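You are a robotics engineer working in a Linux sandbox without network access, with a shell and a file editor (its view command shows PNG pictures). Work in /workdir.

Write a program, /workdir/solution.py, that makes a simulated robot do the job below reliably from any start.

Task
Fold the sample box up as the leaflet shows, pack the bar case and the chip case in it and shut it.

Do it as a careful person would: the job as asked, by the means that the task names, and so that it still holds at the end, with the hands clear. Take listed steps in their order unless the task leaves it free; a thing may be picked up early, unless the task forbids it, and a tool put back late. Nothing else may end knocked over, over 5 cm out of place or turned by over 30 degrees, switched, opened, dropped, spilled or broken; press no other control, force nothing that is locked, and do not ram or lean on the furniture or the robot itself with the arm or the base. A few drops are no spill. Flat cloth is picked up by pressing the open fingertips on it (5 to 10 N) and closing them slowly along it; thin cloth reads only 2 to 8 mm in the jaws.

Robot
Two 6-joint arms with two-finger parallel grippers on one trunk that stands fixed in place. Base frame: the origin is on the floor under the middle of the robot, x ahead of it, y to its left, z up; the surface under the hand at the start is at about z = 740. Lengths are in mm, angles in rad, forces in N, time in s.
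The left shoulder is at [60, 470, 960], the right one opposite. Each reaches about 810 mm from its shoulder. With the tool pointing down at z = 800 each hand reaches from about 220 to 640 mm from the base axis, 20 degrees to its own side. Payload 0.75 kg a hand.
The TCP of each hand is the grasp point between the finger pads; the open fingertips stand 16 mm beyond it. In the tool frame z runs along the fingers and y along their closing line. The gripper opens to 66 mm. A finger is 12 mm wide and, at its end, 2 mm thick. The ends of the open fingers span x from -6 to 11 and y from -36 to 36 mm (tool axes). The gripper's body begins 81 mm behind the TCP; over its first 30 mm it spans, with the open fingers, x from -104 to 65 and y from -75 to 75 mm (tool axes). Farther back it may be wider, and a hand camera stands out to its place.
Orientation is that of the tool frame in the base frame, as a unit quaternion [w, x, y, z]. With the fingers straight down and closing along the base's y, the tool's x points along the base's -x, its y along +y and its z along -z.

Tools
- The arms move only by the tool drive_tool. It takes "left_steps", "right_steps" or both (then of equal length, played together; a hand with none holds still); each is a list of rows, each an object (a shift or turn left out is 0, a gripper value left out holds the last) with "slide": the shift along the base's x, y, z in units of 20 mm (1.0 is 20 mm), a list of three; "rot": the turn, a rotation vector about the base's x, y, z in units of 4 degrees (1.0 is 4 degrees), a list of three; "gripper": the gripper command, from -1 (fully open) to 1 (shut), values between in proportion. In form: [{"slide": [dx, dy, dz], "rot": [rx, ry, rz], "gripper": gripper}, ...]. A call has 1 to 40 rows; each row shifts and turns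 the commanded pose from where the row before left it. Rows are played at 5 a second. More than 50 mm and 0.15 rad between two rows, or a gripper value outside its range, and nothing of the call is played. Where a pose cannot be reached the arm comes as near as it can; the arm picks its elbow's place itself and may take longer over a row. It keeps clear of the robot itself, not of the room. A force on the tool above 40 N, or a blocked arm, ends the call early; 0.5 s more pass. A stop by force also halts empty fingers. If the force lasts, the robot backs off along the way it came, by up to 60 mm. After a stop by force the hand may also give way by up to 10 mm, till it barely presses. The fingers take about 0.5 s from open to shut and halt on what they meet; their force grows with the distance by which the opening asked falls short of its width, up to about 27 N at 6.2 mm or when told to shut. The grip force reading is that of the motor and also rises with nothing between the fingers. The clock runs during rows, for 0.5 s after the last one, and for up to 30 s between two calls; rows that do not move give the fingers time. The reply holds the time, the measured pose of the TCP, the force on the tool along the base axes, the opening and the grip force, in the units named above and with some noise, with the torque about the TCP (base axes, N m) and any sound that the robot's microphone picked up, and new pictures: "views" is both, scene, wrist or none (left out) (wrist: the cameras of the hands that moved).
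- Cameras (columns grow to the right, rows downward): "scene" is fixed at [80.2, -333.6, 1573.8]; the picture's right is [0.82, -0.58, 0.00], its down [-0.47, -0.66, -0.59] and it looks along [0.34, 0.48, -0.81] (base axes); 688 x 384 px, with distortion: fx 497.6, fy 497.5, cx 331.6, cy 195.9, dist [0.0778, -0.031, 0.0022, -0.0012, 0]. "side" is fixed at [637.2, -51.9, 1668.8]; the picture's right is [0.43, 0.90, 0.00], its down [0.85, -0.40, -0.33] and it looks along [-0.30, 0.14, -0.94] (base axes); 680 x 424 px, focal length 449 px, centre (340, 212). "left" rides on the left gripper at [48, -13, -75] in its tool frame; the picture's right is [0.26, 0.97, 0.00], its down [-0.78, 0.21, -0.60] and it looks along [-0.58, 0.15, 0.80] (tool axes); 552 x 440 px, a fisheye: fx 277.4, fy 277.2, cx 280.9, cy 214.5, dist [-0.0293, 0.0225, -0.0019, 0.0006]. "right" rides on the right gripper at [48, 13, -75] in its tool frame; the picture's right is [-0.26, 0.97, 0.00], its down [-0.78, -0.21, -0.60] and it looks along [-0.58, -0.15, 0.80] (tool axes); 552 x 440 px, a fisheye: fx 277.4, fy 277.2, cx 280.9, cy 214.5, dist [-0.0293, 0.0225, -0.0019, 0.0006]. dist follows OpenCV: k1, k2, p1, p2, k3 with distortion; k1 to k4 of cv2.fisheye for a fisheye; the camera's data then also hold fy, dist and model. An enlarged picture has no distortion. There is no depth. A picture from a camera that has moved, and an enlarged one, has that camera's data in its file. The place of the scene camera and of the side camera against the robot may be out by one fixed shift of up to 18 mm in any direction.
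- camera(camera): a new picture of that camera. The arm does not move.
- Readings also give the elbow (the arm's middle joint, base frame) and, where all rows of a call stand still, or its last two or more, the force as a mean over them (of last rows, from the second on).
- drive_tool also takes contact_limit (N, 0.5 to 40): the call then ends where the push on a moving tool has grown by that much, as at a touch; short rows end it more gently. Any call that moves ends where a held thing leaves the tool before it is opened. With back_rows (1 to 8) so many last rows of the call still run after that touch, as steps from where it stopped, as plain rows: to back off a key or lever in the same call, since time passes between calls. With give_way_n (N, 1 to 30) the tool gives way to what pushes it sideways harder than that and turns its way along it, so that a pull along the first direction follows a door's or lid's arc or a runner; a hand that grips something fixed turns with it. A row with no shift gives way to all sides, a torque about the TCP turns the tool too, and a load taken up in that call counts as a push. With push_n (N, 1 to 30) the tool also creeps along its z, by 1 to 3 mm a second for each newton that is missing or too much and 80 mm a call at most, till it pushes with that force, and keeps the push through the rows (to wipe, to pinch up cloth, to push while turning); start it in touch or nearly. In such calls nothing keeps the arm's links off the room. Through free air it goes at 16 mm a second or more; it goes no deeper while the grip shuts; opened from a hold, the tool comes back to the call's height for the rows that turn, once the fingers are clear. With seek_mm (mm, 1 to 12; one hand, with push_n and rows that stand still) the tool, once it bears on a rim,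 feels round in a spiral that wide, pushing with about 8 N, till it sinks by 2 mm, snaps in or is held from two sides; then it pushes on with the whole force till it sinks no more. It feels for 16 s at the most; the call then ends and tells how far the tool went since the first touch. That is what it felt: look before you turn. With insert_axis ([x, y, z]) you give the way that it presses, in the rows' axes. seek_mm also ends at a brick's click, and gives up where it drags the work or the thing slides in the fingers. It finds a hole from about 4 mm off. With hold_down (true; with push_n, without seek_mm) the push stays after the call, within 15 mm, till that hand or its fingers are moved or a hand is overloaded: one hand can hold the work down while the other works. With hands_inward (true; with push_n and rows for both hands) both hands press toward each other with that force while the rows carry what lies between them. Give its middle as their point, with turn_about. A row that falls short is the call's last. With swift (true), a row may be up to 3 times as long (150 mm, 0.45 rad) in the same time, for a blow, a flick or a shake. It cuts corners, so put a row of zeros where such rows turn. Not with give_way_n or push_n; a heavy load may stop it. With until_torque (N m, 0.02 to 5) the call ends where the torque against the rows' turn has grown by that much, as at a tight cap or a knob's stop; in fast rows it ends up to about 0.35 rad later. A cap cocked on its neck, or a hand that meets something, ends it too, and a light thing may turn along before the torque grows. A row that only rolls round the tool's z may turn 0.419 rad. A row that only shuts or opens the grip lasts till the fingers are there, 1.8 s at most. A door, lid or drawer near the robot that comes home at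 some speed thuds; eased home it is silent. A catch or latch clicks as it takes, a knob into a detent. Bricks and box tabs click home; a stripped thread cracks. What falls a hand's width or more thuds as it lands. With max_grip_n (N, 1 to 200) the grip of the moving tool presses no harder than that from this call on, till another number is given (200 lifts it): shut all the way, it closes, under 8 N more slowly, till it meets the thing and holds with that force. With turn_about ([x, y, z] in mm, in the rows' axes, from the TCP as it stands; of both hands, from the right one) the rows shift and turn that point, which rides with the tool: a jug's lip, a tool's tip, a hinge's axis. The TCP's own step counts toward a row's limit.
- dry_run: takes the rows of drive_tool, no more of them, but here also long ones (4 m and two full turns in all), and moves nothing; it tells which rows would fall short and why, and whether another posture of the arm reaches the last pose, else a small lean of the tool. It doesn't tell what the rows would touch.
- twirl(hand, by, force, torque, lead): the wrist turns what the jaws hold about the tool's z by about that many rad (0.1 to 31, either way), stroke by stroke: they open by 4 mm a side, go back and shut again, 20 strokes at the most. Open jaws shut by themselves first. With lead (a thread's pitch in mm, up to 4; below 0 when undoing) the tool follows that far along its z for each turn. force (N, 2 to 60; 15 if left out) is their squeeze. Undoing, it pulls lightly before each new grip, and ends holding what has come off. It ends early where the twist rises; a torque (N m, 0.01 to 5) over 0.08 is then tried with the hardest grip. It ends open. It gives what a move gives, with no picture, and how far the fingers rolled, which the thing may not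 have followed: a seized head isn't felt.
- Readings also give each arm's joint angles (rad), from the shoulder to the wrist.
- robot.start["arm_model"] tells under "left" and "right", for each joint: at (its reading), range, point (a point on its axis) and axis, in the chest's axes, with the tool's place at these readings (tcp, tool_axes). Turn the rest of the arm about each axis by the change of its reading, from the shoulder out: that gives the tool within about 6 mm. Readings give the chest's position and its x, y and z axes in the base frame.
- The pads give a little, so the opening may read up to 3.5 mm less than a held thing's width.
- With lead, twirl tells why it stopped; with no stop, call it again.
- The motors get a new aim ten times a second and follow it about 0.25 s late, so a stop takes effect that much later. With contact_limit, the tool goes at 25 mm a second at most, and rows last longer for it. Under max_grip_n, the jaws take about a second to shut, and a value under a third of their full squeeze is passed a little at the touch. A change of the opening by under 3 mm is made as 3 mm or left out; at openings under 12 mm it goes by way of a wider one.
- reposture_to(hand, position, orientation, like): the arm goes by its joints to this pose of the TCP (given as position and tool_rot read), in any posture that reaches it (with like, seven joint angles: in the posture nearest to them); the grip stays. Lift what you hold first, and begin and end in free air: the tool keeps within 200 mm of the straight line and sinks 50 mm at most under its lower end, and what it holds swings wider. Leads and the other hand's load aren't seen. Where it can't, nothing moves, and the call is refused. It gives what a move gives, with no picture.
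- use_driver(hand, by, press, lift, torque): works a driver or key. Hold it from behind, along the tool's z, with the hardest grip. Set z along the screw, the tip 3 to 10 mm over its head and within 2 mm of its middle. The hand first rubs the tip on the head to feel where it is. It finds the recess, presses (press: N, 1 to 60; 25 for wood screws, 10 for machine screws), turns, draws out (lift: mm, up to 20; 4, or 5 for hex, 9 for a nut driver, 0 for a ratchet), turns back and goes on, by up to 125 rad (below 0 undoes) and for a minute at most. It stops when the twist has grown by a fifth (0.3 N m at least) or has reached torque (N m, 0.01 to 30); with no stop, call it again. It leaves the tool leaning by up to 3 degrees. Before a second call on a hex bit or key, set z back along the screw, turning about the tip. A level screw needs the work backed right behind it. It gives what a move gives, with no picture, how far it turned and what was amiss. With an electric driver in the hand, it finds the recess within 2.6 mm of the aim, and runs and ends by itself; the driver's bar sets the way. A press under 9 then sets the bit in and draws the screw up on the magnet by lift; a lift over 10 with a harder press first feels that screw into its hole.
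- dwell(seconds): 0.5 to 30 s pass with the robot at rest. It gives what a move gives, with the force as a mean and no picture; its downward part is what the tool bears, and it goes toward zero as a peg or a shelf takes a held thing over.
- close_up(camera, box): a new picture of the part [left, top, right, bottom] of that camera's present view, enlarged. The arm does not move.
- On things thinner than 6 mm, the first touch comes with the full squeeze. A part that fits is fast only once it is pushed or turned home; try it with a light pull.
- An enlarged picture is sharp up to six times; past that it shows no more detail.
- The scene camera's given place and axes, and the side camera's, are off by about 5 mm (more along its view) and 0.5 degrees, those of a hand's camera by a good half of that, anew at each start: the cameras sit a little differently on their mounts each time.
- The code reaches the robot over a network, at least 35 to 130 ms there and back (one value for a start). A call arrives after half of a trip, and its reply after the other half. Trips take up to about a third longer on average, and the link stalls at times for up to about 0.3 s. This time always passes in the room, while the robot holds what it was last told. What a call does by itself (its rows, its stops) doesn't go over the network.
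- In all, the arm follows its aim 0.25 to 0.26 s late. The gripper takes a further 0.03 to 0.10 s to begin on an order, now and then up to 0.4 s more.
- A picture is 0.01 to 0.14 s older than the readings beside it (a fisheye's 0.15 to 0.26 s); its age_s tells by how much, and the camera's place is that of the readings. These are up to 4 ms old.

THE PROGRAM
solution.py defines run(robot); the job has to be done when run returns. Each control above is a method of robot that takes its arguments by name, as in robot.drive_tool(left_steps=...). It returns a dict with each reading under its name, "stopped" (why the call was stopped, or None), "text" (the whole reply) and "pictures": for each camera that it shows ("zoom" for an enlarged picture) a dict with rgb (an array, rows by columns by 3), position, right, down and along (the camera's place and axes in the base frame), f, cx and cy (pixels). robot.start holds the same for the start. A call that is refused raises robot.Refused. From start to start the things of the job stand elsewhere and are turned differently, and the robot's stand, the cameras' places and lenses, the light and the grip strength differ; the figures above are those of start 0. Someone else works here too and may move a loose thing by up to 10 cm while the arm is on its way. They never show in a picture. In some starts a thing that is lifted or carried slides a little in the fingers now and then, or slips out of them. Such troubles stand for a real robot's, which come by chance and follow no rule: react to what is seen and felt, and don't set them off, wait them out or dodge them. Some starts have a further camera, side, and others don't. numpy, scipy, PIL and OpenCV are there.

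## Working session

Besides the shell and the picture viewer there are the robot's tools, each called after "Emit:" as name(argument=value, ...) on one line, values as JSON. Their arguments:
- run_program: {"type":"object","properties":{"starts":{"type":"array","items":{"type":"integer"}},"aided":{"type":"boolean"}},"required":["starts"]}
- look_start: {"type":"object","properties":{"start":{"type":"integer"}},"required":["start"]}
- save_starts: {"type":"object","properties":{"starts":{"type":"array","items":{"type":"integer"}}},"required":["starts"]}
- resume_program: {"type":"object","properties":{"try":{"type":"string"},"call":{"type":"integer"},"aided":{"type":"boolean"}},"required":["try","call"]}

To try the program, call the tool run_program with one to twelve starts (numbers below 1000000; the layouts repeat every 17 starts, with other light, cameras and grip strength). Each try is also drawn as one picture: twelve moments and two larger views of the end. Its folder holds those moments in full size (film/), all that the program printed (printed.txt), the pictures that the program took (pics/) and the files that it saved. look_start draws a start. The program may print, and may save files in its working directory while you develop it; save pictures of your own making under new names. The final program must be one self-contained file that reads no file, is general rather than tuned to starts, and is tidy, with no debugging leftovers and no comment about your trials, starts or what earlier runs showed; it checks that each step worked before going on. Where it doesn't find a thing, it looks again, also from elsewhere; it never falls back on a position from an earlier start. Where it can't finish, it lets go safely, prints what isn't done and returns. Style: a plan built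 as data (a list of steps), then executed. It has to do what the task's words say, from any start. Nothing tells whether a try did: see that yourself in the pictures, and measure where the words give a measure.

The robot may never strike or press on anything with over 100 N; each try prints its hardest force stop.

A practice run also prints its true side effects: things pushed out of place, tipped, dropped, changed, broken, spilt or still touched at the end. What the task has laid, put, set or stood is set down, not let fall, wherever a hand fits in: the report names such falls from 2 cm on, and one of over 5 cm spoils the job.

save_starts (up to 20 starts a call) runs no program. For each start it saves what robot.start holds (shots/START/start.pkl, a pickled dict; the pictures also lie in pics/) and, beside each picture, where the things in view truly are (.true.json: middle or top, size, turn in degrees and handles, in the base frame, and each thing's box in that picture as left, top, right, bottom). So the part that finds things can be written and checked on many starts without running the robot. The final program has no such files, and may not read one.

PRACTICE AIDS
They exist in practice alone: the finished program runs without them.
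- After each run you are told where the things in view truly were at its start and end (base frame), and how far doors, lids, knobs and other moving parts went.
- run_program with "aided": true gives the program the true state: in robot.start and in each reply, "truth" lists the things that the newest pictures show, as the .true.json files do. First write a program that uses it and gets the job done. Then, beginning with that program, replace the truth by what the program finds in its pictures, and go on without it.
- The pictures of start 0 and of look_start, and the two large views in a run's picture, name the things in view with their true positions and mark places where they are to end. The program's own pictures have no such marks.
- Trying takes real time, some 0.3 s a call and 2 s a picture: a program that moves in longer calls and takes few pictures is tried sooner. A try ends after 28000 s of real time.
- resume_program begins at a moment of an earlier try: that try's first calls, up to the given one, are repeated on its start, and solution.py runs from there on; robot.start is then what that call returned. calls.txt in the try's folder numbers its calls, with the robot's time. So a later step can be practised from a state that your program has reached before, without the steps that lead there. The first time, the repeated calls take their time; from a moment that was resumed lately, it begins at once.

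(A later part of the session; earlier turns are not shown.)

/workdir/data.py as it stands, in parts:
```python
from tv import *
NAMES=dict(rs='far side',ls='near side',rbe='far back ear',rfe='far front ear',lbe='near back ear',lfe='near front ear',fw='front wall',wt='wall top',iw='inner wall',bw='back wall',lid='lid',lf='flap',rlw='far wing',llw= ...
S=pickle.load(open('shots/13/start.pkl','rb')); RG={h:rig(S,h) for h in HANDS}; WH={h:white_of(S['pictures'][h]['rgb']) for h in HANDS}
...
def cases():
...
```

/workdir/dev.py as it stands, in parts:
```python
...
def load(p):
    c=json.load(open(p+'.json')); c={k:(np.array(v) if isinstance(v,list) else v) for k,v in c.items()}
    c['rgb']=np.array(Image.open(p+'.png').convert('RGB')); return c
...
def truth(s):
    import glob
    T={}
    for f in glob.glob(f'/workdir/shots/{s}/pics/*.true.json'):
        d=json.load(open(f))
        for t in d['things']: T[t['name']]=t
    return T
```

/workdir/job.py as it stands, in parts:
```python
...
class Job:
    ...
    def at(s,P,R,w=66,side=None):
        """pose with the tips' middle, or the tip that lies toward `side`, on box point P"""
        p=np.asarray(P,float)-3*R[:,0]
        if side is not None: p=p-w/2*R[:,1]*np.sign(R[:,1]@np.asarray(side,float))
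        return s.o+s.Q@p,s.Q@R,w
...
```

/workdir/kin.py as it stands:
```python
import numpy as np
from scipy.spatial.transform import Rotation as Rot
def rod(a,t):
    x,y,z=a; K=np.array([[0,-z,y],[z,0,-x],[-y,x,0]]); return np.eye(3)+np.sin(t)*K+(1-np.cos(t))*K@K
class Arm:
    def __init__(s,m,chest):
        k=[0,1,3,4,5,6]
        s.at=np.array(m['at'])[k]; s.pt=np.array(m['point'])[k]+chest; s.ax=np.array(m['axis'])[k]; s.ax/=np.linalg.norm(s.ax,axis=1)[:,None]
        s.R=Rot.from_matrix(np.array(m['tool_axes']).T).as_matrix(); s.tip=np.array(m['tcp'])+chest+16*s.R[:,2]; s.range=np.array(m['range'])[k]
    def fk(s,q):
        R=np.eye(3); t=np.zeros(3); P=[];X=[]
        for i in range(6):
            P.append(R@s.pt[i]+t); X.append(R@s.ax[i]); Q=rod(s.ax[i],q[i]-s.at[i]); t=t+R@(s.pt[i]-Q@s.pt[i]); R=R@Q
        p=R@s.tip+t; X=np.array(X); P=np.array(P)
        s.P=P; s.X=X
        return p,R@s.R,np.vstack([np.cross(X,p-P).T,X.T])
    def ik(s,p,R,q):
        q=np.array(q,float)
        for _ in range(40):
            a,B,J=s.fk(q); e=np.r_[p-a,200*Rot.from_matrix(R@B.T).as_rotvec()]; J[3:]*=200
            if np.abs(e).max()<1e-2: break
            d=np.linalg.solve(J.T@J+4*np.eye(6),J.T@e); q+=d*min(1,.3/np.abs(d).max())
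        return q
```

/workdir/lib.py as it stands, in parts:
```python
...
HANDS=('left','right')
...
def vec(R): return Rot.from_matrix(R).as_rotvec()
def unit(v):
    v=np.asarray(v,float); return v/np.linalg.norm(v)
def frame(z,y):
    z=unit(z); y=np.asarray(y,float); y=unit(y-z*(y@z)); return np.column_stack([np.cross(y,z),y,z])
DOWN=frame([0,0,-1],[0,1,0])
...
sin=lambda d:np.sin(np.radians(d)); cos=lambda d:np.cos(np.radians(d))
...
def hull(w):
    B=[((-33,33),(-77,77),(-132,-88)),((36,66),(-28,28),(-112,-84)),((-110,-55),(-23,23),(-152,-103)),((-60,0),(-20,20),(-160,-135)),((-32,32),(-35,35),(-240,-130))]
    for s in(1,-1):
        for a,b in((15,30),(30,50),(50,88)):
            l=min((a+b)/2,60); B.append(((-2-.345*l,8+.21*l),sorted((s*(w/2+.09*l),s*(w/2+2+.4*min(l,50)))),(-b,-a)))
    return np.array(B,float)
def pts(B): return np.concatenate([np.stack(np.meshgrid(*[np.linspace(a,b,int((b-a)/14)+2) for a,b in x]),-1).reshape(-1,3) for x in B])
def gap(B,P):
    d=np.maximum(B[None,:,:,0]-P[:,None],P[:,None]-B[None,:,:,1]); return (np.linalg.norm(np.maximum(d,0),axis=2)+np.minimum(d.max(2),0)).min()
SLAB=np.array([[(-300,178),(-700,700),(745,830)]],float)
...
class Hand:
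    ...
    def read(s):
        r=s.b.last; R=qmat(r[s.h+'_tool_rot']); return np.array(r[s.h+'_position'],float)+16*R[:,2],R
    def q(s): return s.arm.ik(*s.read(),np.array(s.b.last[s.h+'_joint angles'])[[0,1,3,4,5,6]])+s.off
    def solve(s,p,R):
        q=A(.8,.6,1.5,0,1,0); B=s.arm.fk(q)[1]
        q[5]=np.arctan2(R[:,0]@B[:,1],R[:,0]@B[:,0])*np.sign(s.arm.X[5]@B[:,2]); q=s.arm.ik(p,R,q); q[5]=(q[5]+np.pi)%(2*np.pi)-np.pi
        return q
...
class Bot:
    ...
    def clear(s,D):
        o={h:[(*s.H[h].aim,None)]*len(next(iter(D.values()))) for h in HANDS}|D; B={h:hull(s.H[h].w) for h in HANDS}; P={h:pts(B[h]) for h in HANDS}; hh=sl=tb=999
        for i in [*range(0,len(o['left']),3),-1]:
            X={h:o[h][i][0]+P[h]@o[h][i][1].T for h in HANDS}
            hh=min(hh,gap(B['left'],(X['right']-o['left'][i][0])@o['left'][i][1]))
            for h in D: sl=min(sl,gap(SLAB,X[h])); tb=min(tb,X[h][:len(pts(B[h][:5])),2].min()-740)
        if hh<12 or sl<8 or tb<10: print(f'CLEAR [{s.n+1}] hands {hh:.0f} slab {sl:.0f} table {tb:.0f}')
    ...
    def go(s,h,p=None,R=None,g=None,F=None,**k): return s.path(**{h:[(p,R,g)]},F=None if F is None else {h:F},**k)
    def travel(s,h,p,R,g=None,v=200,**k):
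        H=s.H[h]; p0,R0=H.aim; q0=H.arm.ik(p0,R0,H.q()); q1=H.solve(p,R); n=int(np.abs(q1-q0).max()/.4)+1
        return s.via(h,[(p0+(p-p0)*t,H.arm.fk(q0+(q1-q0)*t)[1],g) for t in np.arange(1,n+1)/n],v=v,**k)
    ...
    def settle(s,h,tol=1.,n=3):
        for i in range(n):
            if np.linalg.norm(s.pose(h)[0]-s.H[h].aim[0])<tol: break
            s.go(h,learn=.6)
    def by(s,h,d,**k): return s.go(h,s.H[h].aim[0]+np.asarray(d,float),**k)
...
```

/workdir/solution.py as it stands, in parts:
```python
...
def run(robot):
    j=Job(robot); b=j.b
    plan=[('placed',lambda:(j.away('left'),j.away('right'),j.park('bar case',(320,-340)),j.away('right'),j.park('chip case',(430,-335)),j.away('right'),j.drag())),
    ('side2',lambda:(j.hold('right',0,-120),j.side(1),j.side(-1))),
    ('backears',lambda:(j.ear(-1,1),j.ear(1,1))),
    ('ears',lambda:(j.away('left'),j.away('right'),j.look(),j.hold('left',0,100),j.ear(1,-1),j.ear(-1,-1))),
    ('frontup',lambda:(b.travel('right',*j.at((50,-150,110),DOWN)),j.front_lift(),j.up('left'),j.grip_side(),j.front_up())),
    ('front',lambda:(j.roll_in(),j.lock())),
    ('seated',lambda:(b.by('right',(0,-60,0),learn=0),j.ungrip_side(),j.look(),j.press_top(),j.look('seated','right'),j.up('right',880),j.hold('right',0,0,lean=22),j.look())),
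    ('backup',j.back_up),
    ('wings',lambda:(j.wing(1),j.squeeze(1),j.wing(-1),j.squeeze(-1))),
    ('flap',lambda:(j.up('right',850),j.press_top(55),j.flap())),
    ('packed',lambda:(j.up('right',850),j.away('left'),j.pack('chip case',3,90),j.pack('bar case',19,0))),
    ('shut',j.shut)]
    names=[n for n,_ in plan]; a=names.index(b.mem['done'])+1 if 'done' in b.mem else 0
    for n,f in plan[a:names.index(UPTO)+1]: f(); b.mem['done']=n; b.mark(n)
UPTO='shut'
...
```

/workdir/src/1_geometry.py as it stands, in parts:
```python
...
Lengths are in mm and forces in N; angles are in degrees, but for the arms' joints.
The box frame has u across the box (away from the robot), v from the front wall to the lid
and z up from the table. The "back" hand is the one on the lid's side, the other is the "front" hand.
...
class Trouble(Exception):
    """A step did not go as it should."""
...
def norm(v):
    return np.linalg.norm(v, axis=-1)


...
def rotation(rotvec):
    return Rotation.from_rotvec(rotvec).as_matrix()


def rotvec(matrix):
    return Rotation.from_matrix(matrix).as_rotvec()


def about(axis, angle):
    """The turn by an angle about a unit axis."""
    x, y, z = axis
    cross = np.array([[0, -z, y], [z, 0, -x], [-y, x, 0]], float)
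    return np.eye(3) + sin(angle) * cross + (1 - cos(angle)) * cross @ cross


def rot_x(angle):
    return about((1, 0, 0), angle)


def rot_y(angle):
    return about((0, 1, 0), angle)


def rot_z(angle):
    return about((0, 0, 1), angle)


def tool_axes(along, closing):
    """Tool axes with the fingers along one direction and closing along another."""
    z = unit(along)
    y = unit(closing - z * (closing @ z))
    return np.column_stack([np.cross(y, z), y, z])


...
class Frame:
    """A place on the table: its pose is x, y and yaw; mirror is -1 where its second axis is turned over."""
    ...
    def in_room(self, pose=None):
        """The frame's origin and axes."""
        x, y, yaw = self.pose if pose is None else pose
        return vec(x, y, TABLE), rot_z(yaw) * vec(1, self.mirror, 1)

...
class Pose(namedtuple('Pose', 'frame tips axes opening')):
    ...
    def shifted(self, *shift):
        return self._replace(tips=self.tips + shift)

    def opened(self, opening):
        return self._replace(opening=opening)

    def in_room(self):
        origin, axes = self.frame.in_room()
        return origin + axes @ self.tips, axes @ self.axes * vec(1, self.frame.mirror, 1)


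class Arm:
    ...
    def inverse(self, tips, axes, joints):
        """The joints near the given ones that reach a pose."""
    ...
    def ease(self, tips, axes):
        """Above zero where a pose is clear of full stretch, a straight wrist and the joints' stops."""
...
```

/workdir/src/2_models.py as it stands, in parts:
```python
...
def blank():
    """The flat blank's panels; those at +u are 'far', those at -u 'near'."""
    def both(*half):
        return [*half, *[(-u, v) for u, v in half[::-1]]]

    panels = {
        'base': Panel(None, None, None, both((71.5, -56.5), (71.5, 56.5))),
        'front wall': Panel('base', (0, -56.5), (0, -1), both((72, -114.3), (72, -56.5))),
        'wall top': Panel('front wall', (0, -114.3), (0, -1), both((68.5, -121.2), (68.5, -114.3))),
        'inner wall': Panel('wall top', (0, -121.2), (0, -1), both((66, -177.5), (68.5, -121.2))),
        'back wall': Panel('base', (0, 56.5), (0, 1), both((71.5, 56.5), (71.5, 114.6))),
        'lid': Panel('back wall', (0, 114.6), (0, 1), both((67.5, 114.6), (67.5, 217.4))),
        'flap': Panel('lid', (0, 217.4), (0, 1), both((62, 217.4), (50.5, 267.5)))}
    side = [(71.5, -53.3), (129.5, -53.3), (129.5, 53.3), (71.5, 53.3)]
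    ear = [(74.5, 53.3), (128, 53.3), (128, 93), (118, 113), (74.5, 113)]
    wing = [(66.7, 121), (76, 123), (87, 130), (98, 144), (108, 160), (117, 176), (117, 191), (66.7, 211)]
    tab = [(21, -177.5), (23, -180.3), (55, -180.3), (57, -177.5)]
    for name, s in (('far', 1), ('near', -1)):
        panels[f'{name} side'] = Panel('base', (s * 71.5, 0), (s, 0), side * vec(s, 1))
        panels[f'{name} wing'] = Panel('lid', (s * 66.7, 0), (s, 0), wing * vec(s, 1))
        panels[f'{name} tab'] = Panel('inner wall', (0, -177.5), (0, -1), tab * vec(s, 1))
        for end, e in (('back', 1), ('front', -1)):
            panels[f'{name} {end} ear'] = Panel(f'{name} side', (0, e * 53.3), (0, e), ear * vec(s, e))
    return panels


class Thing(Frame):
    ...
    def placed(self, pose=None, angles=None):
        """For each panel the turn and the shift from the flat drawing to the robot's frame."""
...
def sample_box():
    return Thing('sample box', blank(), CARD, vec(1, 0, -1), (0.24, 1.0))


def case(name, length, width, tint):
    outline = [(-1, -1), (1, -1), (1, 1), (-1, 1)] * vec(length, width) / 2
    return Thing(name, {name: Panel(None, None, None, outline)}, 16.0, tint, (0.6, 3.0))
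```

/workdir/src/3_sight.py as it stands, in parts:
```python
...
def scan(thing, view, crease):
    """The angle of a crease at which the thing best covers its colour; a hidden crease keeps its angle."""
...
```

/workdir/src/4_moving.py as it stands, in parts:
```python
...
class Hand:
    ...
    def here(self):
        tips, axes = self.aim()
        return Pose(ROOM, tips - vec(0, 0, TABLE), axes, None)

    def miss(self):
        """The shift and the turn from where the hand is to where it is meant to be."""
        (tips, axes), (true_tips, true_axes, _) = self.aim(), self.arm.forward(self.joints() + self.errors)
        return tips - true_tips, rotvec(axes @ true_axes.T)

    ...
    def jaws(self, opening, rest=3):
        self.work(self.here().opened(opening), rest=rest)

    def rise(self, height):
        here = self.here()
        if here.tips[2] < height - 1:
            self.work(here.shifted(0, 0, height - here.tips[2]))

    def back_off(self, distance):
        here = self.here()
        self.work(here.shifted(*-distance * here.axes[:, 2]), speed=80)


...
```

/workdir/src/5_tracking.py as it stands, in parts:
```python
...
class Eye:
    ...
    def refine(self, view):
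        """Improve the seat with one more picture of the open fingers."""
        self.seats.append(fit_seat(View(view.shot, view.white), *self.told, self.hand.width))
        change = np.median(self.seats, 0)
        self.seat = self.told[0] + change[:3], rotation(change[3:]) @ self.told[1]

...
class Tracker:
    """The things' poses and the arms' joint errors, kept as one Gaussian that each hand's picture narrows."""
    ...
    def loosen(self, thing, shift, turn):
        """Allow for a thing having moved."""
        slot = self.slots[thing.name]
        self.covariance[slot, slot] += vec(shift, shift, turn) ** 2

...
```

```bash
cd /workdir && cat > src/6_job.py <<'EOF'
# ---------------------------------------------------------------- the job

U, V, Z = np.eye(3)
SIGN = {'far': 1, 'near': -1, 'back': 1, 'front': -1}
WORKPLACE = vec(370, 0)
SIDINGS = [Frame((285, -370, 90)), Frame((455, -370, 90))]

Hold = namedtuple('Hold', 'role point lean force grip', defaults=[False])
ON_FRONT_WALL = Hold('front', (0, -120, 1), 28, 18)
ON_BACK_WALL = Hold('back', (0, 100, 1), 28, 18)
BY_FAR_SIDE = Hold('back', (72, 20, 41), 30, 16, grip=True)
IN_BASE = Hold('front', (0, 0, 1), 22, 18)
OVER_INNER_WALL = Hold('front', (0, -48, 61), 55, 16)
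ON_WALL_TOP = Hold('front', (0, -51, 61), 62, 14)


def toward(angle):
    """The direction of a panel behind the base that has turned up by an angle."""
    return vec(0, cos(angle), sin(angle))


def on_lid(wall, lid, along, off=0):
    """A point along the lid from its hinge, and off it to the outside."""
    return vec(0, 56.5, 1.5) + 58.1 * toward(wall) + along * toward(wall + lid) + off * toward(wall + lid - 90)


class Job:
    def __init__(self, robot):
        self.rig = Rig(robot)
        self.box = sample_box()
        self.cases = {'bar case': case('bar case', 95, 50, vec(-1, 0, 1)),
                      'chip case': case('chip case', 80, 52, vec(1, -1, 0))}
        self.tracker = Tracker(self.rig, [self.box, *self.cases.values()])
        self.holding, self.attempt = None, 0

    def hand(self, role):
        return self.rig.hands['left' if SIGN[role] == self.box.mirror else 'right']

    # ------------------------------------------------------------ looking

    def look(self, hand, thing, *creases, wide=False):
        """Bring a thing's pose up to date from where a hand is, searching the named creases widely."""
        view = self.tracker.view(hand.side)
        self.tracker.loosen(thing, 4, 1.5)
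        for crease in creases:
            thing.angles[crease], thing.doubts[crease] = scan(thing, view, crease), 8.0
        found = self.tracker.update(thing, hand.side, view, wide)
        thing.doubts.update(dict.fromkeys(creases, 3.0))
        if found is None:
            raise Trouble(f'the {thing.name} is not as it was')
        return found

    def expect(self, hand, crease, angle, least, most=130):
        """Check that a crease has come to rest near an angle."""
        self.box.angles[crease] = angle
        self.look(hand, self.box, crease)
        if not least <= self.box.angles[crease] <= most:
            raise Trouble(f'the {crease} stands at {self.box.angles[crease]:.0f} degrees')

    def expect_card(self, hand, panel):
        if not 0.8 < hand.width < 4:
            raise Trouble(f'the {panel} is not in the jaws')

    def find(self, thing, yaws):
        """Search for a thing with every camera, if need be with the hands elsewhere."""
        thing.pose = vec(*WORKPLACE, thing.pose[2])
        for place, heading in (((330, 300, 200), -60), ((330, 130, 240), 0), ((380, 420, 240), -20), ((400, 200, 240), -130)):
            self.clear_hands(place, heading)
            if self.tracker.search(thing, [self.tracker.view(camera) for camera in self.tracker.whites], yaws, 520):
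                return
        raise Trouble(f'the {thing.name} is nowhere to be seen')

    def study(self, hand, stations, wide=False):
        """Learn a hand's errors from pictures of the flat blank in different postures."""
        good = 0
        for place, heading, lean in stations:
            hand.travel(hand.own.at(place, rot_x(-lean) @ rot_z(heading) @ DOWN, 66))
            view = self.tracker.view(hand.side)
            self.tracker.eyes[hand.side].refine(view)
            good += (self.tracker.update(self.box, hand.side, view, wide and not good) or 0) > 30
        self.withdraw(hand)
        if good < 2:
            raise Trouble(f'the {hand.side} hand does not see the blank clearly')

    def survey(self):
        self.box.mirror = 1
        self.find(self.box, range(-180, 180, 6))
        yaw = self.box.pose[2]
        if abs(yaw) > 90:
            self.box.mirror, self.box.pose[2] = -1, yaw - 180 * np.sign(yaw)
        for hand in self.rig.hands.values():
            self.study(hand, [((330, 200, 220), -50, 0), ((330, 70, 200), 0, 15), ((360, 80, 220), 50, 0)], wide=True)

    def calibrate(self):
        for hand in self.rig.hands.values():
            self.study(hand, [((370, 170, 150), -90, 15), ((330, 60, 130), -20, 40), ((370, 0, 150), 60, 25),
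                              ((370, 90, 120), 0, 0), ((420, 60, 150), -130, 10)])

    # ------------------------------------------------------------ coming and going

    def withdraw(self, hand, place=(330, 300, 200), heading=-60):
        hand.rise(130)
        pose = hand.own.at(place, rot_z(heading) @ DOWN, 66)
        if norm(pose.in_room()[0] - hand.aim()[0]) > 15:
            hand.travel(pose)

    def clear_hands(self, *station):
        self.release()
        for hand in self.rig.hands.values():
            self.withdraw(hand, *station)

    def approach(self, hand, pose, height=60):
        """Come down to a pose, with a last look from above it."""
        hand.travel(pose.shifted(0, 0, height))
        self.look(hand, pose.frame)
        hand.go(pose, rest=1)
        hand.settle()

    def holding_pose(self, hold):
        s = SIGN[hold.role]
        axes = rot_x(-s * hold.lean) @ rot_z(90 * s) @ DOWN
        return self.box.at(hold.point + 5 * axes[:, 0], axes, 44 if hold.grip else 56)

    def press(self, hold, height=45):
        hand, pose = self.hand(hold.role), self.holding_pose(hold)
        self.approach(hand, pose if hold.grip else pose.shifted(0, 0, 5), height)
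        self.holding = hold
        if hold.grip:
            hand.jaws(0)
            self.expect_card(hand, 'far side')
        hand.work(pose.opened(None), push=(0, 0, -hold.force), rest=2)

    def release(self):
        """Lift the holding hand clear before it moves aside, so that it does not drag the box."""
        if self.holding:
            hold, self.holding = self.holding, None
            hand = self.hand(hold.role)
            hand.work(hand.here().shifted(0, 0, 1 if hold.grip else 8), rest=1)
            if hold.grip:
                hand.jaws(24, rest=2)
            hand.rise(130)

    def hold(self, hold):
        """Have one hand keep the box down at the workplace."""
        if hold == self.holding:
            return
        same_hand = hold and self.holding and hold.role == self.holding.role
        self.release()
        if hold:
            if not same_hand:
                self.centre()
            self.press(hold)

    def centre(self, shift=20, turn=8):
        """Slide the box under the fingertips to where both hands reach all of it."""
        goal = vec(*WORKPLACE, 0)
        for _ in range(5):
            self.clear_hands()
            for hand in self.rig.hands.values():
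                self.look(hand, self.box)
            way = goal - self.box.pose
            if norm(way[:2]) < shift and abs(way[2]) < turn:
                return
            roles = ['front'] if self.box.angles['back wall'] > 15 else ['front', 'back']
            hold = max((Hold(role, (0, 5, 1.5), lean, 12) for role in roles for lean in (20, 32)),
                       key=lambda h: min(self.hand(h.role).ease(self.holding_pose(h)), 0.3) - h.lean / 500)
            self.press(hold)
            self.box.pose = goal + np.r_[unit(way[:2]) * min(12, norm(way[:2])), 0]
            self.hand(hold.role).work(self.holding_pose(hold), push=(0, 0, -12), speed=50, spin=20, rest=2)
            self.box.pose = goal.copy()
            self.tracker.loosen(self.box, 10, 4)
        raise Trouble('the box does not slide to the workplace')

    # ------------------------------------------------------------ folding

    def lift_edge(self, hand, crease, edge, outward, axes, span):
        """Pinch a flat panel between its free edge and a fingertip pressed down behind its crease, and roll it up."""
        def pinch(roll, opening, height=0):
            pivot = vec(*edge, CARD + height) - span * outward
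            return self.box.at(pivot, about(np.cross(outward, Z), roll) @ axes, opening, -outward)

        if self.box.angles[crease] >= 7:
            return
        wide, push = min(66, span + 4), -14 * Z - 3 * outward
        self.approach(hand, pinch(-1.5, wide, 5))
        hand.work(pinch(-1.5, wide), push=-14 * Z, speed=30, rest=1)
        hand.work(pinch(-1.5, span - 1.5).opened(span - 5), push=push, rest=3)
        hand.work(*[pinch(roll, span - 2).opened(None) for roll in np.linspace(5, 30, 5)], push=0.75 * push, rest=18)
        hand.work(pinch(30, 66, 2), rest=2)
        hand.work(pinch(10, 66, 10), pinch(5, 66, 45), rest=1)
        self.expect(hand, crease, 13, 7)

    def fold_side(self, end):
        """Lift a side, get a fingertip under it and bend it far over, as it springs back by a third."""
        hand, crease, s = self.hand('back'), f'{end} side', SIGN[end]
        axes = rot_x(-15) @ rot_z(-90) @ DOWN

        def tip(u, z, lean):
            return self.box.at((s * u, 25, z), rot_y(s * lean) @ axes, 66, s * U)

        def behind(angle, lean):
            return tip(71.5 + 46 * cos(angle) + 1.5 * sin(angle), 1.5 + 46 * sin(angle) - 1.5 * cos(angle), lean)

        self.lift_edge(hand, crease, (s * 129.5, 25), s * U, axes, 64.5)
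        hand.travel(tip(135, 45 if self.box.angles[crease] < 30 else 80, 3))
        hand.go(tip(135, 3, 3), rest=1)
        arc = [behind(angle, lean) for angle, lean in ((45, 6), (60, 6), (80, 3), (100, 0), (120, 0), (139, 0))]
        hand.work(tip(124, 3, 4), tip(116, 18, 6), *arc, speed=60)
        hand.work(behind(150, -5), push=(10 + 3 * self.attempt) * vec(-s * sin(146), 0, cos(146)), speed=30, rest=1)
        self.rig.wait(10)
        hand.work(*arc[-2:0:-1], tip(100, 110, 0), speed=80, rest=1)
        for ear in ('back', 'front'):
            self.box.angles[f'{end} {ear} ear'], self.box.doubts[f'{end} {ear} ear'] = -8, 8.0
        self.expect(hand, crease, 87, 83)

    def fold_ear(self, end, role):
        """Grip an ear from above and swing it far round its crease."""
        hand, crease, s, e = self.hand(role), f'{end} {role} ear', SIGN[end], SIGN[role]

        def swung(angle, opening=None):
            side = self.box.angles[f'{end} side']
            up, inward = vec(s * cos(side), 0, sin(side)), vec(-s * sin(side), 0, cos(side))
            point = vec(s * 71.5, e * 53.3, 1.5) + 33 * up + 45 * (e * cos(angle) * V + sin(angle) * inward)
            return self.box.at(point, rot_z(s * e * (angle - 90)) @ DOWN, opening)

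        start = self.box.angles[crease]
        self.approach(hand, swung(start, 50), 65)
        hand.jaws(0)
        self.expect_card(hand, crease)
        hand.work(*[swung(angle) for angle in np.arange(153, start, -6.2)[::-1]])
        self.rig.wait(9)
        self.expect_card(hand, crease)
        hand.work(*[swung(angle) for angle in np.linspace(146, 92, 10)])
        hand.jaws(20, rest=1)
        hand.work(swung(92).shifted(0, 0, 80), rest=1)
        self.expect(hand, crease, 91, 84)

    def raise_front_wall(self):
        """Lift the inner wall's edge, get a fingertip under it and push the front wall up against the ears."""
        hand = self.hand('front')

        def tip(v, z, lean=35, opening=52):
            return self.box.at((50, v, z), rot_x(lean) @ DOWN, opening, -V)

        arc = [tip(-56.5 - 50 * cos(angle) - 1.5 * sin(angle), 1.5 + 50 * sin(angle) - 1.5 * cos(angle), lean)
               for angle, lean in ((55, 35), (75, 33), (93, 30))]
        self.lift_edge(hand, 'inner wall', (50, -180.3), -V, DOWN, 62.5)
        hand.travel(tip(-192, 50, 20, 60))
        hand.go(tip(-188, 3), rest=1)
        hand.work(tip(-170, 3), tip(-160, 25), tip(-143, 48), tip(-110, 44), *arc, speed=45)
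        self.rig.wait(6)
        hand.work(arc[1], arc[0], tip(-110, 50, 35, 60), tip(-150, 110, 35, 60), rest=1)
        self.expect(hand, 'front wall', 50, 38)

    def roll_in_inner_wall(self):
        """Push the inner wall over the ears and down, then pinch it against the front wall."""
        hand = self.hand('front')

        def behind(wall, inner, lean, along=40, off=0):
            top = wall + np.clip(inner - wall - 22, 0, 95)
            point = (vec(-14, -56.5, 1.5) + 57.8 * toward(180 - wall) + 6.9 * toward(180 - top)
                     + along * toward(180 - inner) + (1.5 + off) * toward(270 - inner))
            return self.box.at(point, rot_x(lean) @ DOWN, 66 if inner < 170 else min(66, (point[1] + 60) / cos(lean)), V)

        def pinch(lean, opening):
            return self.box.at((-14, -58, 13), rot_x(lean) @ DOWN, opening, -V)

        self.rig.clicks = 0
        hand.travel(behind(48, 58, 42, 70, 35))
        hand.go(behind(48, 58, 42, 48, 35), behind(48, 58, 42, 40, 12), rest=1)
        hand.work(behind(52, 64, 42), behind(62, 80, 40), behind(75, 105, 40), behind(86, 130, 36, 44),
                  behind(90, 155, 30, 46), behind(90, 175, 25, 47), speed=50)
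        hand.work(*[behind(90, angle, np.interp(angle, (175, 235), (25, 6)), 49) for angle in range(180, 251, 5)],
                  speed=25, rest=2)
        for lean, opening in ((8, 22), (16, 15), (22, 10)):
            hand.work(pinch(lean, opening).opened(opening - 6), spin=10, rest=4)
        hand.jaws(0, rest=6)
        hand.work(pinch(0, 10).opened(None), rest=4)
        hand.jaws(hand.width + 20, rest=2)
        hand.rise(100)
        hand.work(self.box.at((-14, -130, 120), rot_x(15) @ DOWN, 66), rest=1)
        self.box.angles.update({'wall top': 80, 'inner wall': 100})
        self.box.doubts.update({'wall top': 3.0, 'inner wall': 3.0})
        self.expect(hand, 'front wall', 90, 80)

    def seat_tabs(self):
        """Press on the wall's top till the tabs click into their slots."""
        self.centre()
        self.press(Hold('front', (0, -50, 61), 35, 16 + 3 * self.attempt))
        self.release()
        if self.rig.clicks < 2:
            raise Trouble('the tabs have not clicked home')
        self.box.angles.update({'wall top': 85, 'inner wall': 95})

    def on_flap(self, wall, lid, flap, opening=None, along=18):
        turn = wall + lid + flap
        return self.box.at(on_lid(wall, lid, 102.8) + along * toward(turn), rot_x(turn - 90) @ DOWN, opening)

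    def lead_flap(self, hand, *stages):
        """Lead the gripped flap through stages of the back wall's, the lid's and its own angle."""
        hand.work(*[self.on_flap(*angles) for a, b in zip(stages, stages[1:])
                    for angles in np.linspace(a, b, int(np.abs(np.subtract(a, b)).max() / 7) + 2)[1:]], speed=70)

    def chain(self):
        return [self.box.angles[crease] for crease in ('back wall', 'lid', 'flap')]

    def see_profile(self, *creases):
        """Take the back hand round to where it sees back wall, lid and flap from the side."""
        hand = self.hand('back')
        hand.rise(215)
        hand.travel(self.box.at((-110, 130, 200), rot_z(-10) @ DOWN, 66))
        self.look(hand, self.box, *creases)
        return hand

    def raise_back_wall(self):
        """Lift the flap, grip it and draw lid and back wall up by it."""
        hand = self.hand('back')

        def tip(v, z):
            return self.box.at((0, v, z), rot_x(-46) @ DOWN, 40, V)

        if self.box.angles['back wall'] < 15:
            self.lift_edge(hand, 'flap', (0, 267.5), V, DOWN, 58)
            hand.travel(tip(282, 40))
            hand.go(tip(277, 4), rest=1)
            stages = [(0, 14, 30), (3, 30, 25), (40, 28, 10), (70, 12, 5), (95, 0, 0)]
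            hand.work(tip(258, 3), self.on_flap(*stages[0], 40), speed=40)
        else:
            stages = [self.chain(), (70, 12, 5), (95, 0, 0)]
            self.reach_flap(hand)
        hand.jaws(0)
        self.expect_card(hand, 'flap')
        self.lead_flap(hand, *stages)
        self.rig.wait(8)
        self.expect_card(hand, 'flap')
        self.lead_flap(hand, (95, 0, 0), (58, 8, 5))
        hand.jaws(40, rest=2)
        hand.work(self.on_flap(58, 8, 5, 40, 80))
        self.box.angles.update({'lid': 7, 'flap': 5})
        self.box.doubts.update({'lid': 3.0, 'flap': 3.0})
        self.box.angles['back wall'] = 44
        self.expect(self.see_profile('back wall', 'lid'), 'back wall', self.box.angles['back wall'], 33)

    def fold_wing(self, end):
        """Twist a wing up in the grip, then pinch it flat against the lid, as it springs back far."""
        hand, crease, s = self.hand('back'), f'{end} wing', SIGN[end]
        wall, lid, _ = self.chain()
        along, inward = toward(wall + lid), toward(wall + lid + 90)

        def gripped(angle, opening=None, back=0):
            point = on_lid(wall, lid, 66 + back) + s * (66.7 + 40 * cos(angle)) * U + 40 * sin(angle) * inward
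            return self.box.at(point, tool_axes(-along, s * sin(angle) * U - cos(angle) * inward), opening)

        def pinched(angle, off=0, back=0):
            wing = vec(66.7 + 40 * cos(angle) + 3 * sin(angle), 40 * sin(angle) - 3 * cos(angle))
            rest = vec(np.interp(angle, (45, 90, 120, 160), (60, 52, 43, 31)),
                       np.interp(angle, (45, 90, 120, 145), (-18, -12, -5, -1.5)))
            middle, across = np.array([wing + rest, wing - rest]) @ np.array([s * U, inward]) / 2
            return self.box.at(on_lid(wall, lid, 70 + back, off) + middle, tool_axes(-along, -across), min(66, 2 * norm(across)))

        start = self.box.angles[crease]
        if start < 55:
            hand.travel(gripped(start, 60, 100))
            hand.go(gripped(start, 60), rest=1)
            hand.jaws(0)
            self.expect_card(hand, crease)
            hand.work(*[gripped(angle) for angle in np.arange(118, start, -6)[::-1]])
            self.rig.wait(3)
            self.expect_card(hand, crease)
            hand.work(*[gripped(angle) for angle in np.linspace(112, 66, 9)])
            hand.jaws(30, rest=1)
            hand.work(gripped(66, 30, 100))
            self.box.angles[crease], self.box.doubts[crease] = 66, 5.0
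        hand.travel(pinched(45, 45, 90))
        hand.work(pinched(45, 45), pinched(45))
        hand.work(*[pinched(angle) for angle in range(52, 158, 7)], rest=2)
        self.rig.wait(8 + 4 * self.attempt)
        hand.work(*[pinched(angle) for angle in range(150, 72, -7)], pinched(66, 30), pinched(66, 30, 90))
        self.box.angles[crease] = 92
        self.expect(self.see_profile('back wall'), crease, 92, 84)

    def reach_flap(self, hand):
        hand.travel(self.on_flap(*self.chain(), 60, 80))
        hand.go(self.on_flap(*self.chain(), 60), rest=1)

    def fold_flap(self):
        """Bend the flap square, but no farther: it is its spring against the inner wall that keeps the lid shut."""
        hand = self.see_profile('back wall')
        self.reach_flap(hand)
        hand.jaws(0)
        self.expect_card(hand, 'flap')
        self.lead_flap(hand, self.chain(), (36, 6, 97))
        self.rig.wait(7)
        self.lead_flap(hand, (36, 6, 97), (42, 7, 55))
        hand.jaws(40, rest=2)
        hand.work(self.on_flap(42, 7, 55, 40, 70))
        self.box.angles['flap'] = 54
        self.expect(self.see_profile('back wall'), 'flap', 54, 42)

    # ------------------------------------------------------------ the cases

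    def grip_pose(self, frame, heading, lean, height=6.0):
        return frame.at((0, 0, height), rot_z(heading) @ rot_y(-lean) @ DOWN, 66)

    def spot(self, thing):
        """Find a case and have the right hand look at it from near by."""
        hand = self.rig.hands['right']
        self.find(thing, range(0, 180, 8))
        self.tracker.update(thing, hand.side, self.tracker.view(hand.side), wide=True)
        return hand

    def pick(self, thing, lean_limit=32):
        """Grip a case across its width; a case that lies too far off is first drawn nearer by its top."""
        hand = self.spot(thing)
        for _ in range(3):
            heading, lean = max(((heading, lean) for heading in (0, 180) for lean in range(0, lean_limit, 10)),
                                key=lambda way: min(hand.ease(self.grip_pose(thing, *way)), 0.25) - way[1] / 500)
            pose = self.grip_pose(thing, heading, lean)
            if hand.ease(pose) > 0.05:
                break
            self.draw_nearer(hand, thing)
        self.approach(hand, pose.shifted(0, 0, 18), 55)
        hand.work(pose, speed=60)
        hand.jaws(0, rest=4)
        if not 44 < hand.width < 56:
            raise Trouble(f'the {thing.name} is not in the jaws')
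        hand.carrying = True
        return hand, lean

    def draw_nearer(self, hand, thing):
        way = unit(hand.arm.points[1][:2] - thing.pose[:2])
        heading = np.degrees(np.arctan2(-way[1], -way[0])) - thing.pose[2]
        pose = thing.at((0, 0, 15), rot_z(heading) @ rot_y(-35) @ DOWN, 30)
        self.approach(hand, pose.shifted(0, 0, 6))
        hand.work(pose, push=(0, 0, -8), rest=1)
        thing.pose = thing.pose + np.r_[80 * way, 0]
        hand.work(pose, push=(0, 0, -8), speed=40, rest=2)
        hand.work(pose.shifted(0, 0, 10), pose.shifted(0, 0, 70), rest=1)
        self.tracker.loosen(thing, 12, 8)
        self.look(hand, thing, wide=True)

    def put(self, hand, thing, pose, height):
        """Carry a case at a height to a pose, set it down there and see where it lies."""
        hand.work(hand.here().shifted(0, 0, height + pose.tips[2] - 6), speed=70)
        hand.travel(pose.opened(None).shifted(0, 0, height), speed=120)
        hand.settle()
        hand.work(pose.opened(None), speed=45, rest=1)
        hand.carrying = False
        if hand.width < 40:
            raise Trouble(f'the {thing.name} has slipped from the jaws')
        hand.jaws(hand.width + 10, rest=2)
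        hand.work(pose.opened(None).shifted(0, 0, height + 25), rest=1)

    def set_aside(self, name):
        thing = self.cases[name]
        other, = (c for c in self.cases.values() if c is not thing)
        self.spot(other)
        siding = max(SIDINGS, key=lambda frame: norm(frame.pose[:2] - other.pose[:2]))
        hand, lean = self.pick(thing)
        self.put(hand, thing, self.grip_pose(siding, 0, lean), 28)
        thing.pose = siding.pose.copy()
        self.tracker.loosen(thing, 6, 4)
        self.look(hand, thing)

    def pack(self, name, heading, floor):
        thing = self.cases[name]
        self.centre()
        hand, lean = self.pick(thing, 1)
        pose = max((self.grip_pose(self.box, heading + flip, 0, floor + 6).shifted(0, 3, 0) for flip in (0, 180)),
                   key=hand.ease)
        self.put(hand, thing, pose, 78 - floor)

    # ------------------------------------------------------------ shutting

    def shut(self):
        """Raise the back wall, tip the lid over, sweep the flap in behind the inner wall and press the lid down."""
        hand = self.see_profile('back wall')

        def low(point):
            return self.box.at(point, rot_x(-55) @ DOWN, 0)

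        def on(turn, along, lean, opening=0, tilt=0):
            return self.box.at(on_lid(90, turn - 90, along, 1.5), rot_x(-lean) @ rot_y(-tilt) @ DOWN, opening, V - Z)

        def round_flap(turn, flap, along, lean):
            point = on_lid(90, turn - 90, 102.8) + along * toward(turn + flap) + 1.5 * toward(turn + flap - 90)
            along_lid, opening = np.linalg.solve(np.c_[toward(turn), toward(180 - lean)][1:],
                                                 (point - on_lid(90, turn - 90, 0, 1.5))[1:])
            return on(turn, along_lid, lean, min(66, opening), 10)

        hand.travel(self.box.at((-60, 260, 190), rot_x(-25) @ DOWN, 0))
        hand.go(low((0, 230, 150)), low((0, 200, 44)), low((0, 150, 32)), rest=1)
        hand.work(*[low(vec(0, 56.5, 1.5) + 50 * toward(a) + 1.5 * toward(a - 90)) for a in np.linspace(35, 86, 7)], speed=50)
        hand.go(*[low(on_lid(88, turn - 88, along, 2.5)) for along, turn in ((5, 100), (30, 106), (76, 114))], speed=50)
        hand.go(on(122, 78, 54), on(128, 78, 51), speed=30, rest=1)
        hand.go(*[on(129, 78, 48, opening) for opening in (16, 32, 48, 64)], on(131, 78, 35, 64, 5), on(133, 78, 22, 64, 10),
                speed=40, rest=1)
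        hand.settle()
        hand.work(round_flap(134, 55, 43, 14), round_flap(135, 70, 43, 9), round_flap(136, 85, 42, 6), speed=40, push=(0, 2, 0))
        hand.work(round_flap(137, 100, 41, 4), round_flap(139, 113, 38, 3), speed=40, push=(0, 3, 0))
        hand.work(round_flap(148, 114, 28, 3), round_flap(155, 112, 20, 4), round_flap(161, 108, 13, 6), speed=40, push=(0, 3, -2))
        hand.work(on(162, 48, 10, 66, 10), speed=40, push=(0, 1, -3))
        if hand.miss()[0][2] < -13:
            raise Trouble('the lid is caught on the way down')
        holder, holder_pose, self.holding = self.hand('front'), self.holding_pose(self.holding), None
        holder.work(holder_pose.shifted(0, 0, 6), rest=1)
        holder.work(holder_pose.shifted(0, -50, 16))
        hand.work(*[on(turn, 48, 10, 66, 10) for turn in (168, 175, 181)], speed=30, push=(0, 1, -6), rest=2)
        self.rig.wait(8)
        hand.work(on(181, 48, 10, 66, 10).shifted(0, 0, 12), speed=40)
        hand.rise(150)
        self.box.angles.update({'back wall': 89, 'lid': 92, 'flap': 88})
        self.clear_hands()
        self.rig.wait(5)
        self.expect(self.see_profile('back wall', 'lid'), 'lid', 92, 85)
        self.clear_hands()

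    # ------------------------------------------------------------ when a step fails

    def let_go(self):
        """Set down what is carried, ease both grips and draw the hands back."""
        self.holding = None
        for hand in self.rig.hands.values():
            if hand.carrying and hand.width > 40:
                hand.work(hand.here().shifted(0, 0, 6 - hand.here().tips[2]), speed=40)
            hand.carrying = False
            hand.work(hand.here().shifted(0, 0, 2).opened(min(66, hand.width + 16)), rest=3)
            if hand.here().tips[2] < 170:
                hand.back_off(70)
        for hand in self.rig.hands.values():
            hand.rise(200)
            self.withdraw(hand)

    def take_stock(self, creases):
        """See afresh where the box is and how the creases of a failed step stand."""
        for wide in (False, True):
            try:
                for hand in self.rig.hands.values():
                    self.look(hand, self.box, *creases, wide=wide)
                return
            except Trouble:
                self.find(self.box, self.box.pose[2] + np.arange(-48, 49, 6))
        raise Trouble('the box cannot be made out')


Step = namedtuple('Step', 'title hold action arguments creases', defaults=[(), ()])
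PLAN = [
    Step('find the blank', None, Job.survey),
    *[Step(f'set the {name} aside', None, Job.set_aside, (name,)) for name in ('bar case', 'chip case')],
    Step('bring the blank between the hands', None, Job.centre, (10, 5)),
    Step('learn the errors of both hands', None, Job.calibrate),
    *[Step(f'fold up the {end} side', ON_FRONT_WALL, Job.fold_side, (end,), [f'{end} side']) for end in ('far', 'near')],
    *[Step(f'fold in the {end} {role} ear', hold, Job.fold_ear, (end, role), [f'{end} {role} ear'])
      for role, hold, ends in (('back', ON_FRONT_WALL, ('near', 'far')), ('front', ON_BACK_WALL, ('far', 'near')))
      for end in ends],
    Step('raise the front wall', BY_FAR_SIDE, Job.raise_front_wall, (), ['front wall', 'inner wall']),
    Step('roll in the inner wall', BY_FAR_SIDE, Job.roll_in_inner_wall, (), ['front wall', 'wall top', 'inner wall']),
    Step('seat the tabs', None, Job.seat_tabs),
    Step('raise the back wall', IN_BASE, Job.raise_back_wall, (), ['back wall', 'lid', 'flap']),
    *[Step(f'fold in the {end} wing', IN_BASE, Job.fold_wing, (end,), ['back wall', f'{end} wing']) for end in ('far', 'near')],
    Step('fold in the flap', OVER_INNER_WALL, Job.fold_flap, (), ['back wall', 'flap']),
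    Step('pack the chip case', None, Job.pack, ('chip case', 90, CARD)),
    Step('pack the bar case', None, Job.pack, ('bar case', 0, CARD + 16)),
    Step('shut the box', ON_WALL_TOP, Job.shut, (), ['back wall', 'lid', 'flap'])]


def carry_out(job, step):
    """Try a step a few times, letting go and looking afresh in between; return whether it was done."""
    for job.attempt in range(5):
        try:
            if job.attempt:
                job.let_go()
                if step is not PLAN[0]:
                    job.take_stock(step.creases)
            job.hold(step.hold)
            step.action(job, *step.arguments)
            return True
        except Trouble as trouble:
            print(f'{step.title}: {trouble}')
    return False


def run(robot):
    job = Job(robot)
    for number, step in enumerate(PLAN):
        if not carry_out(job, step):
            try:
                job.let_go()
            except Trouble as trouble:
                print(f'letting go: {trouble}')
            print('Not done:', '; '.join(step.title for step in PLAN[number:]))
            return
    print('The box is folded, packed and shut.')
EOF
cat > hooks.py <<'EOF'


# ================================================================ DEV HOOKS
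import pickle, glob, sys
np.set_printoptions(precision=1, suppress=True, linewidth=200)
TRUTH = {}; LOG = []; STATES = {}; N = [0]; SHOWN = {}
def _short(k): return ''.join(w[0] for w in k.split()) if k != 'lid' else k
def _true_angles(job):
    out = {}
    for k, v in TRUTH.items():
        if 'now' in v:
            far, near = ('right', 'left') if job.box.mirror > 0 else ('left', 'right')
            out[k.replace('sample box ', '').replace(far, 'far').replace(near, 'near').replace('lid wing', 'wing').replace('lid flap', 'flap')] = v['now']
    return out
_call = Rig.call
def call(self, name, **k):
    r = _call(self, name, **k); N[0] += 1
    if r.get('pictures'):
        TRUTH.clear(); TRUTH.update({t['name']: t for t in r.get('truth', [])})
    for l in r['text'].split('\n'):
        if l.startswith('heard') or 'out of reach' in l: print(f'   ![{N[0]}]', l[:120])
    if r.get('stopped'): print(f'   STOP[{N[0]}]', r['stopped'][:100])
    return r
Rig.call = call
_update = Tracker.update; _fit = fit; LAST = [None]
def fit(*a, **k):
    LAST[0] = _fit(*a, **k); return LAST[0]
def update(self, thing, side, view, wide=False):
    before = dict(n=N[0], side=side, name=thing.name, pose=thing.pose.copy(), mirror=thing.mirror, angles=dict(thing.angles), doubts=dict(thing.doubts), errors=self.errors[side].copy(),
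                  seat=self.eyes[side].seat, told=self.eyes[side].told, white=view.white, cov=self.covariance.copy(), truth=dict(TRUTH), wide=wide, ta=_true_angles(JOB[0]))
    r = _update(self, thing, side, view, wide); f = LAST[0]; t = TRUTH.get(thing.name); LOG.append(dict(before, fit=tuple(f), ok=r))
    ta = _true_angles(JOB[0]); txt = ''
    if thing is JOB[0].box:
        for k, v in thing.angles.items():
            tv = ta.get(k)
            if thing.doubts[k] > 5 or tv is not None and abs(v - tv - SHOWN.get(k, 0)) > 3.5:
                txt += f' {_short(k)}={v:.0f}' + ('' if tv is None else f'/{tv:.0f}'); SHOWN[k] = 0 if tv is None else v - tv
    d = '' if not t else np.r_[thing.pose[:2] - t['centre'][:2], (thing.pose[2] - t['yaw'] + 90) % 180 - 90]
    if VERBOSE or r is None or txt: print(f'  [{N[0]}]{side[0]} {thing.name[:3]} {f.found}/{f.against} mv{f.change[:3]} d{d}{txt}' + (' BAD' if r is None else ''))
    return r
Tracker.update = update
_locate = locate
def locate(thing, views, *a, **k):
    r = _locate(thing, views, *a, **k)
    if len(views) > 1 and (VERBOSE or r[0] < .3): print(f'  [{N[0]}] locate {thing.name} {r[0]:.2f} {r[1]}')
    return r
JOB = [None]
def _key(r): return (*r['left_position'], *r['right_position'], *r['left_joint angles'])
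def mark(job, number):
    job.rig.wait(.5); robot, reply = job.rig.robot, job.rig.reply; job.rig.robot = job.rig.reply = None
    def flat(o): return {k: v for k, v in o.__dict__.items() if k not in ('rig', 'hand', 'things', 'eyes', 'hands', 'arm', 'own')}
    S = dict(number=number, n=N[0], holding=job.holding and tuple(job.holding), clicks=job.rig.clicks, model=MODEL[0], tracker=flat(job.tracker), hands={s: flat(h) for s, h in job.rig.hands.items()},
             eyes={s: flat(e) for s, e in job.tracker.eyes.items()}, things=[{k: getattr(t, k) for k in ('pose', 'mirror', 'angles', 'doubts')} for t in job.tracker.things])
    job.rig.robot, job.rig.reply = robot, reply; STATES[_key(reply)] = pickle.dumps(S)
    pickle.dump(STATES, open('state.pkl', 'wb')); pickle.dump((LOG, MODEL[0]), open('log.pkl', 'wb'))
    print(f'=== {number} {PLAN[number].title} | call {N[0]} t {reply["time_s"]:.0f}')
MODEL = [None]
def run(robot):
    first = 0; S = None
    if robot.start['time_s'] > 0:
        for f in sorted(glob.glob('/workdir/runs/*/state.pkl'))[::-1]:
            A = pickle.load(open(f, 'rb')); k = min(A, key=lambda k: np.abs(np.subtract(k, _key(robot.start))).max())
            if np.abs(np.subtract(k, _key(robot.start))).max() < .6: S = pickle.loads(A[k]); break
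        robot.start.update(S['model']); robot.start['pictures'] = pickle.load(open('/workdir/shots/0/start.pkl', 'rb'))['pictures']
    MODEL[0] = {k: robot.start[k] for k in ('arm_model', 'chest position')}
    job = JOB[0] = Job(robot)
    if S:
        first = S['number'] + 1; N[0] = S['n']; job.holding = S['holding'] and Hold(*S['holding']); job.rig.clicks = S['clicks']; job.tracker.__dict__.update(S['tracker'])
        for s in HANDS: job.rig.hands[s].__dict__.update(S['hands'][s]); job.tracker.eyes[s].__dict__.update(S['eyes'][s])
        for t, d in zip(job.tracker.things, S['things']): t.__dict__.update(d)
    try:
        for number in range(first, min(UPTO + 1, len(PLAN))):
            if not carry_out(job, PLAN[number]):
                print('Not done:', PLAN[number].title); return
            mark(job, number)
            if number == 4: print('   errors', *[job.tracker.errors[s] * 1000 for s in HANDS])
    finally:
        pickle.dump((LOG, MODEL[0]), open('log.pkl', 'wb'))
EOF
cat > build.py <<'EOF'
import glob,sys
s=''.join(open(f).read() for f in sorted(glob.glob('/workdir/src/[1-9]_*.py')))
if sys.argv[1]!='final':
    o=dict(UPTO=99,VERBOSE=0,TRIES=5); o.update(a.split('=') for a in sys.argv[2:])
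    s=s.replace('for job.attempt in range(5)','for job.attempt in range(TRIES)')+open('/workdir/hooks.py').read()+''.join(f'{k} = {v}\n' for k,v in o.items())
open('/workdir/solution.py','w').write(s)
EOF
cat > fake.py <<'EOF'
# offline: perfect follower, no pictures; reports reach and clearances
import glob,pickle,sys
exec(''.join(open(f).read() for f in sorted(glob.glob('/workdir/src/[1-9]_*.py'))))
from lib import hull,pts,gap,SLAB
from dev import truth
np.set_printoptions(precision=1,suppress=True,linewidth=200)
class Fake:
    Refused=KeyError
    def __init__(s,n): s.start=pickle.load(open(f'/workdir/shots/{n}/start.pkl','rb'))
def box_gap(box,X):
    T,S=box.placed(); L=np.einsum('nij,nki->nkj',T,X[None]-S[:,None]); d=(np.einsum('nmj,nkj->nkm',box.planes[...,:3],L)-box.planes[:,None,:,3]).max(2)
    i=d.min(1).argmin(); return d.min(),list(box.panels)[i]
def check(n,verbose):
    T=truth(n); job=Job(Fake(n)); rig=job.rig; rig.reply=dict(rig.reply); W={s:66 for s in HANDS}; worst={}; rows=[0]
    def note(k,v,lim,extra=''):
        if v<lim and v<worst.get(k,(999,))[0]: worst[k]=(v,extra)
    def hullpts(h):
        p,R=h.read(); return p+pts(hull(W[h.side]))@R.T
    def work(s,*poses,speed=120,spin=32,push=None,rest=0):
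        tips,axes=s.aim(); q=s.aimed; o=rig.hands['left' if s.side=='right' else 'right']; fn=[f.function+':'+str(f.lineno) for f in __import__('inspect').stack(0)[1:5] if f.function not in('go','travel','rise')][0]; Xo=hullpts(o)
        for pose in poses:
            e,E=pose.in_room(); t=rotvec(E@axes.T); k=int(max(norm(e-tips)/speed,np.degrees(norm(t))/spin)/ROW-1e-6)+1; rows[0]+=k
            if pose.opening is not None: W[s.side]=pose.opening
            B=hull(W[s.side]); P=pts(B); nb=len(pts(B[:5]))
            for a in np.arange(k,0,-2)[::-1]/k:
                p,R=tips+a*(e-tips),rotation(a*t)@axes; q=s.arm.inverse(p,R,q); X=p+P@R.T
                note(s.side[0]+' stretch',590-norm(p-216*R[:,2]-s.arm.points[1]),0,fn); note(s.side[0]+' q5',q[4]*100,33,fn); note(s.side[0]+' limit',100*min((q-s.arm.limits[:,0]).min(),(s.arm.limits[:,1]-q).min()),8,fn)
                note('hands',gap(B,(Xo-p)@R),12,fn); note('slab',gap(SLAB,X),10,fn); note('table',X[:nb,2].min()-740,9,fn)
                g,name=box_gap(job.box,X[:nb]); note(s.side[0]+' body-'+name,g,6,fn)
                if speed>=200: g,name=box_gap(job.box,np.vstack([X,p])); note(s.side[0]+' travel-'+name,g,8,fn)
            tips,axes=e,E
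        rows[0]+=rest+4; s.aimed=q; x=Rotation.from_matrix(axes).as_quat(); w=W[s.side]
        rig.reply.update({s.side+'_position':tips-16*axes[:,2],s.side+'_tool_rot':[x[3],*x[:3]],s.side+'_joint angles':np.insert(q,2,0),s.side+'_width':w if w else 50 if 'case' in step.title else 2})
    Hand.work=work
    def wait(t): rows[0]+=5*t
    rig.wait=wait; job.tracker.view=lambda c:None; job.tracker.update=lambda *a,**k:99; Eye.refine=lambda *a:0
    def look(hand,thing,*c,wide=False):
        rig.clicks=2; return 99
    job.look=look; seen={}
    def search(thing,*a):
        if thing.name not in seen: t=T[thing.name]; seen[thing.name]=vec(*t['centre'][:2],t['yaw'])
        thing.pose=seen[thing.name].copy(); return True
    job.tracker.search=search; find=job.find
    def f(thing,y):
        if thing.name in seen: seen[thing.name]=thing.pose.copy()
        find(thing,y)
    job.find=f; dn=job.draw_nearer
    job.draw_nearer=lambda *a:(print('   draw nearer'),dn(*a))
    for i,step in enumerate(PLAN[:UP]):
        worst.clear(); ok=carry_out(job,step)
        if worst or verbose: print(n,i,step.title,f't={rows[0]/5:.0f}',*[f'| {k} {v:.0f} {e}' for k,(v,e) in worst.items()])
UP=int(sys.argv[1])
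for n in sys.argv[2:]: check(int(n),UP>10)
EOF
python3 fake.py 99 13
```

```text
13 0 find the blank t=30
13 1 set the bar case aside t=52
13 2 set the chip case aside t=74
13 3 bring the blank between the hands t=101
13 4 learn the errors of both hands t=146
13 5 fold up the far side t=193
13 6 fold up the near side t=230 | slab 8 fold_side:983
13 7 fold in the near back ear t=263
13 8 fold in the far back ear t=291
13 9 fold in the far front ear t=341
13 10 fold in the near front ear t=370 | hands 7 fold_ear:1007
13 11 raise the front wall t=412 | r body-far side 0 lift_edge:965
13 12 roll in the inner wall t=440 | r body-far tab 1 roll_in_inner_wall:1050 | r body-near tab -0 roll_in_inner_wall:1053 | r body-inner wall -1 roll_in_inner_wall:1050 | hands 9 roll_in_inner_wall:1050
13 13 seat the tabs t=467
13 14 raise the back wall t=529
13 15 fold in the far wing t=577 | l body-flap -1 fold_wing:1144
13 16 fold in the near wing t=625 | l body-flap 1 fold_wing:1147
13 17 fold in the flap t=660
13 18 pack the chip case t=693
13 19 pack the bar case t=719
13 20 shut the box t=798 | l body-flap -1 shut:1271 | l body-lid -1 shut:1270
```

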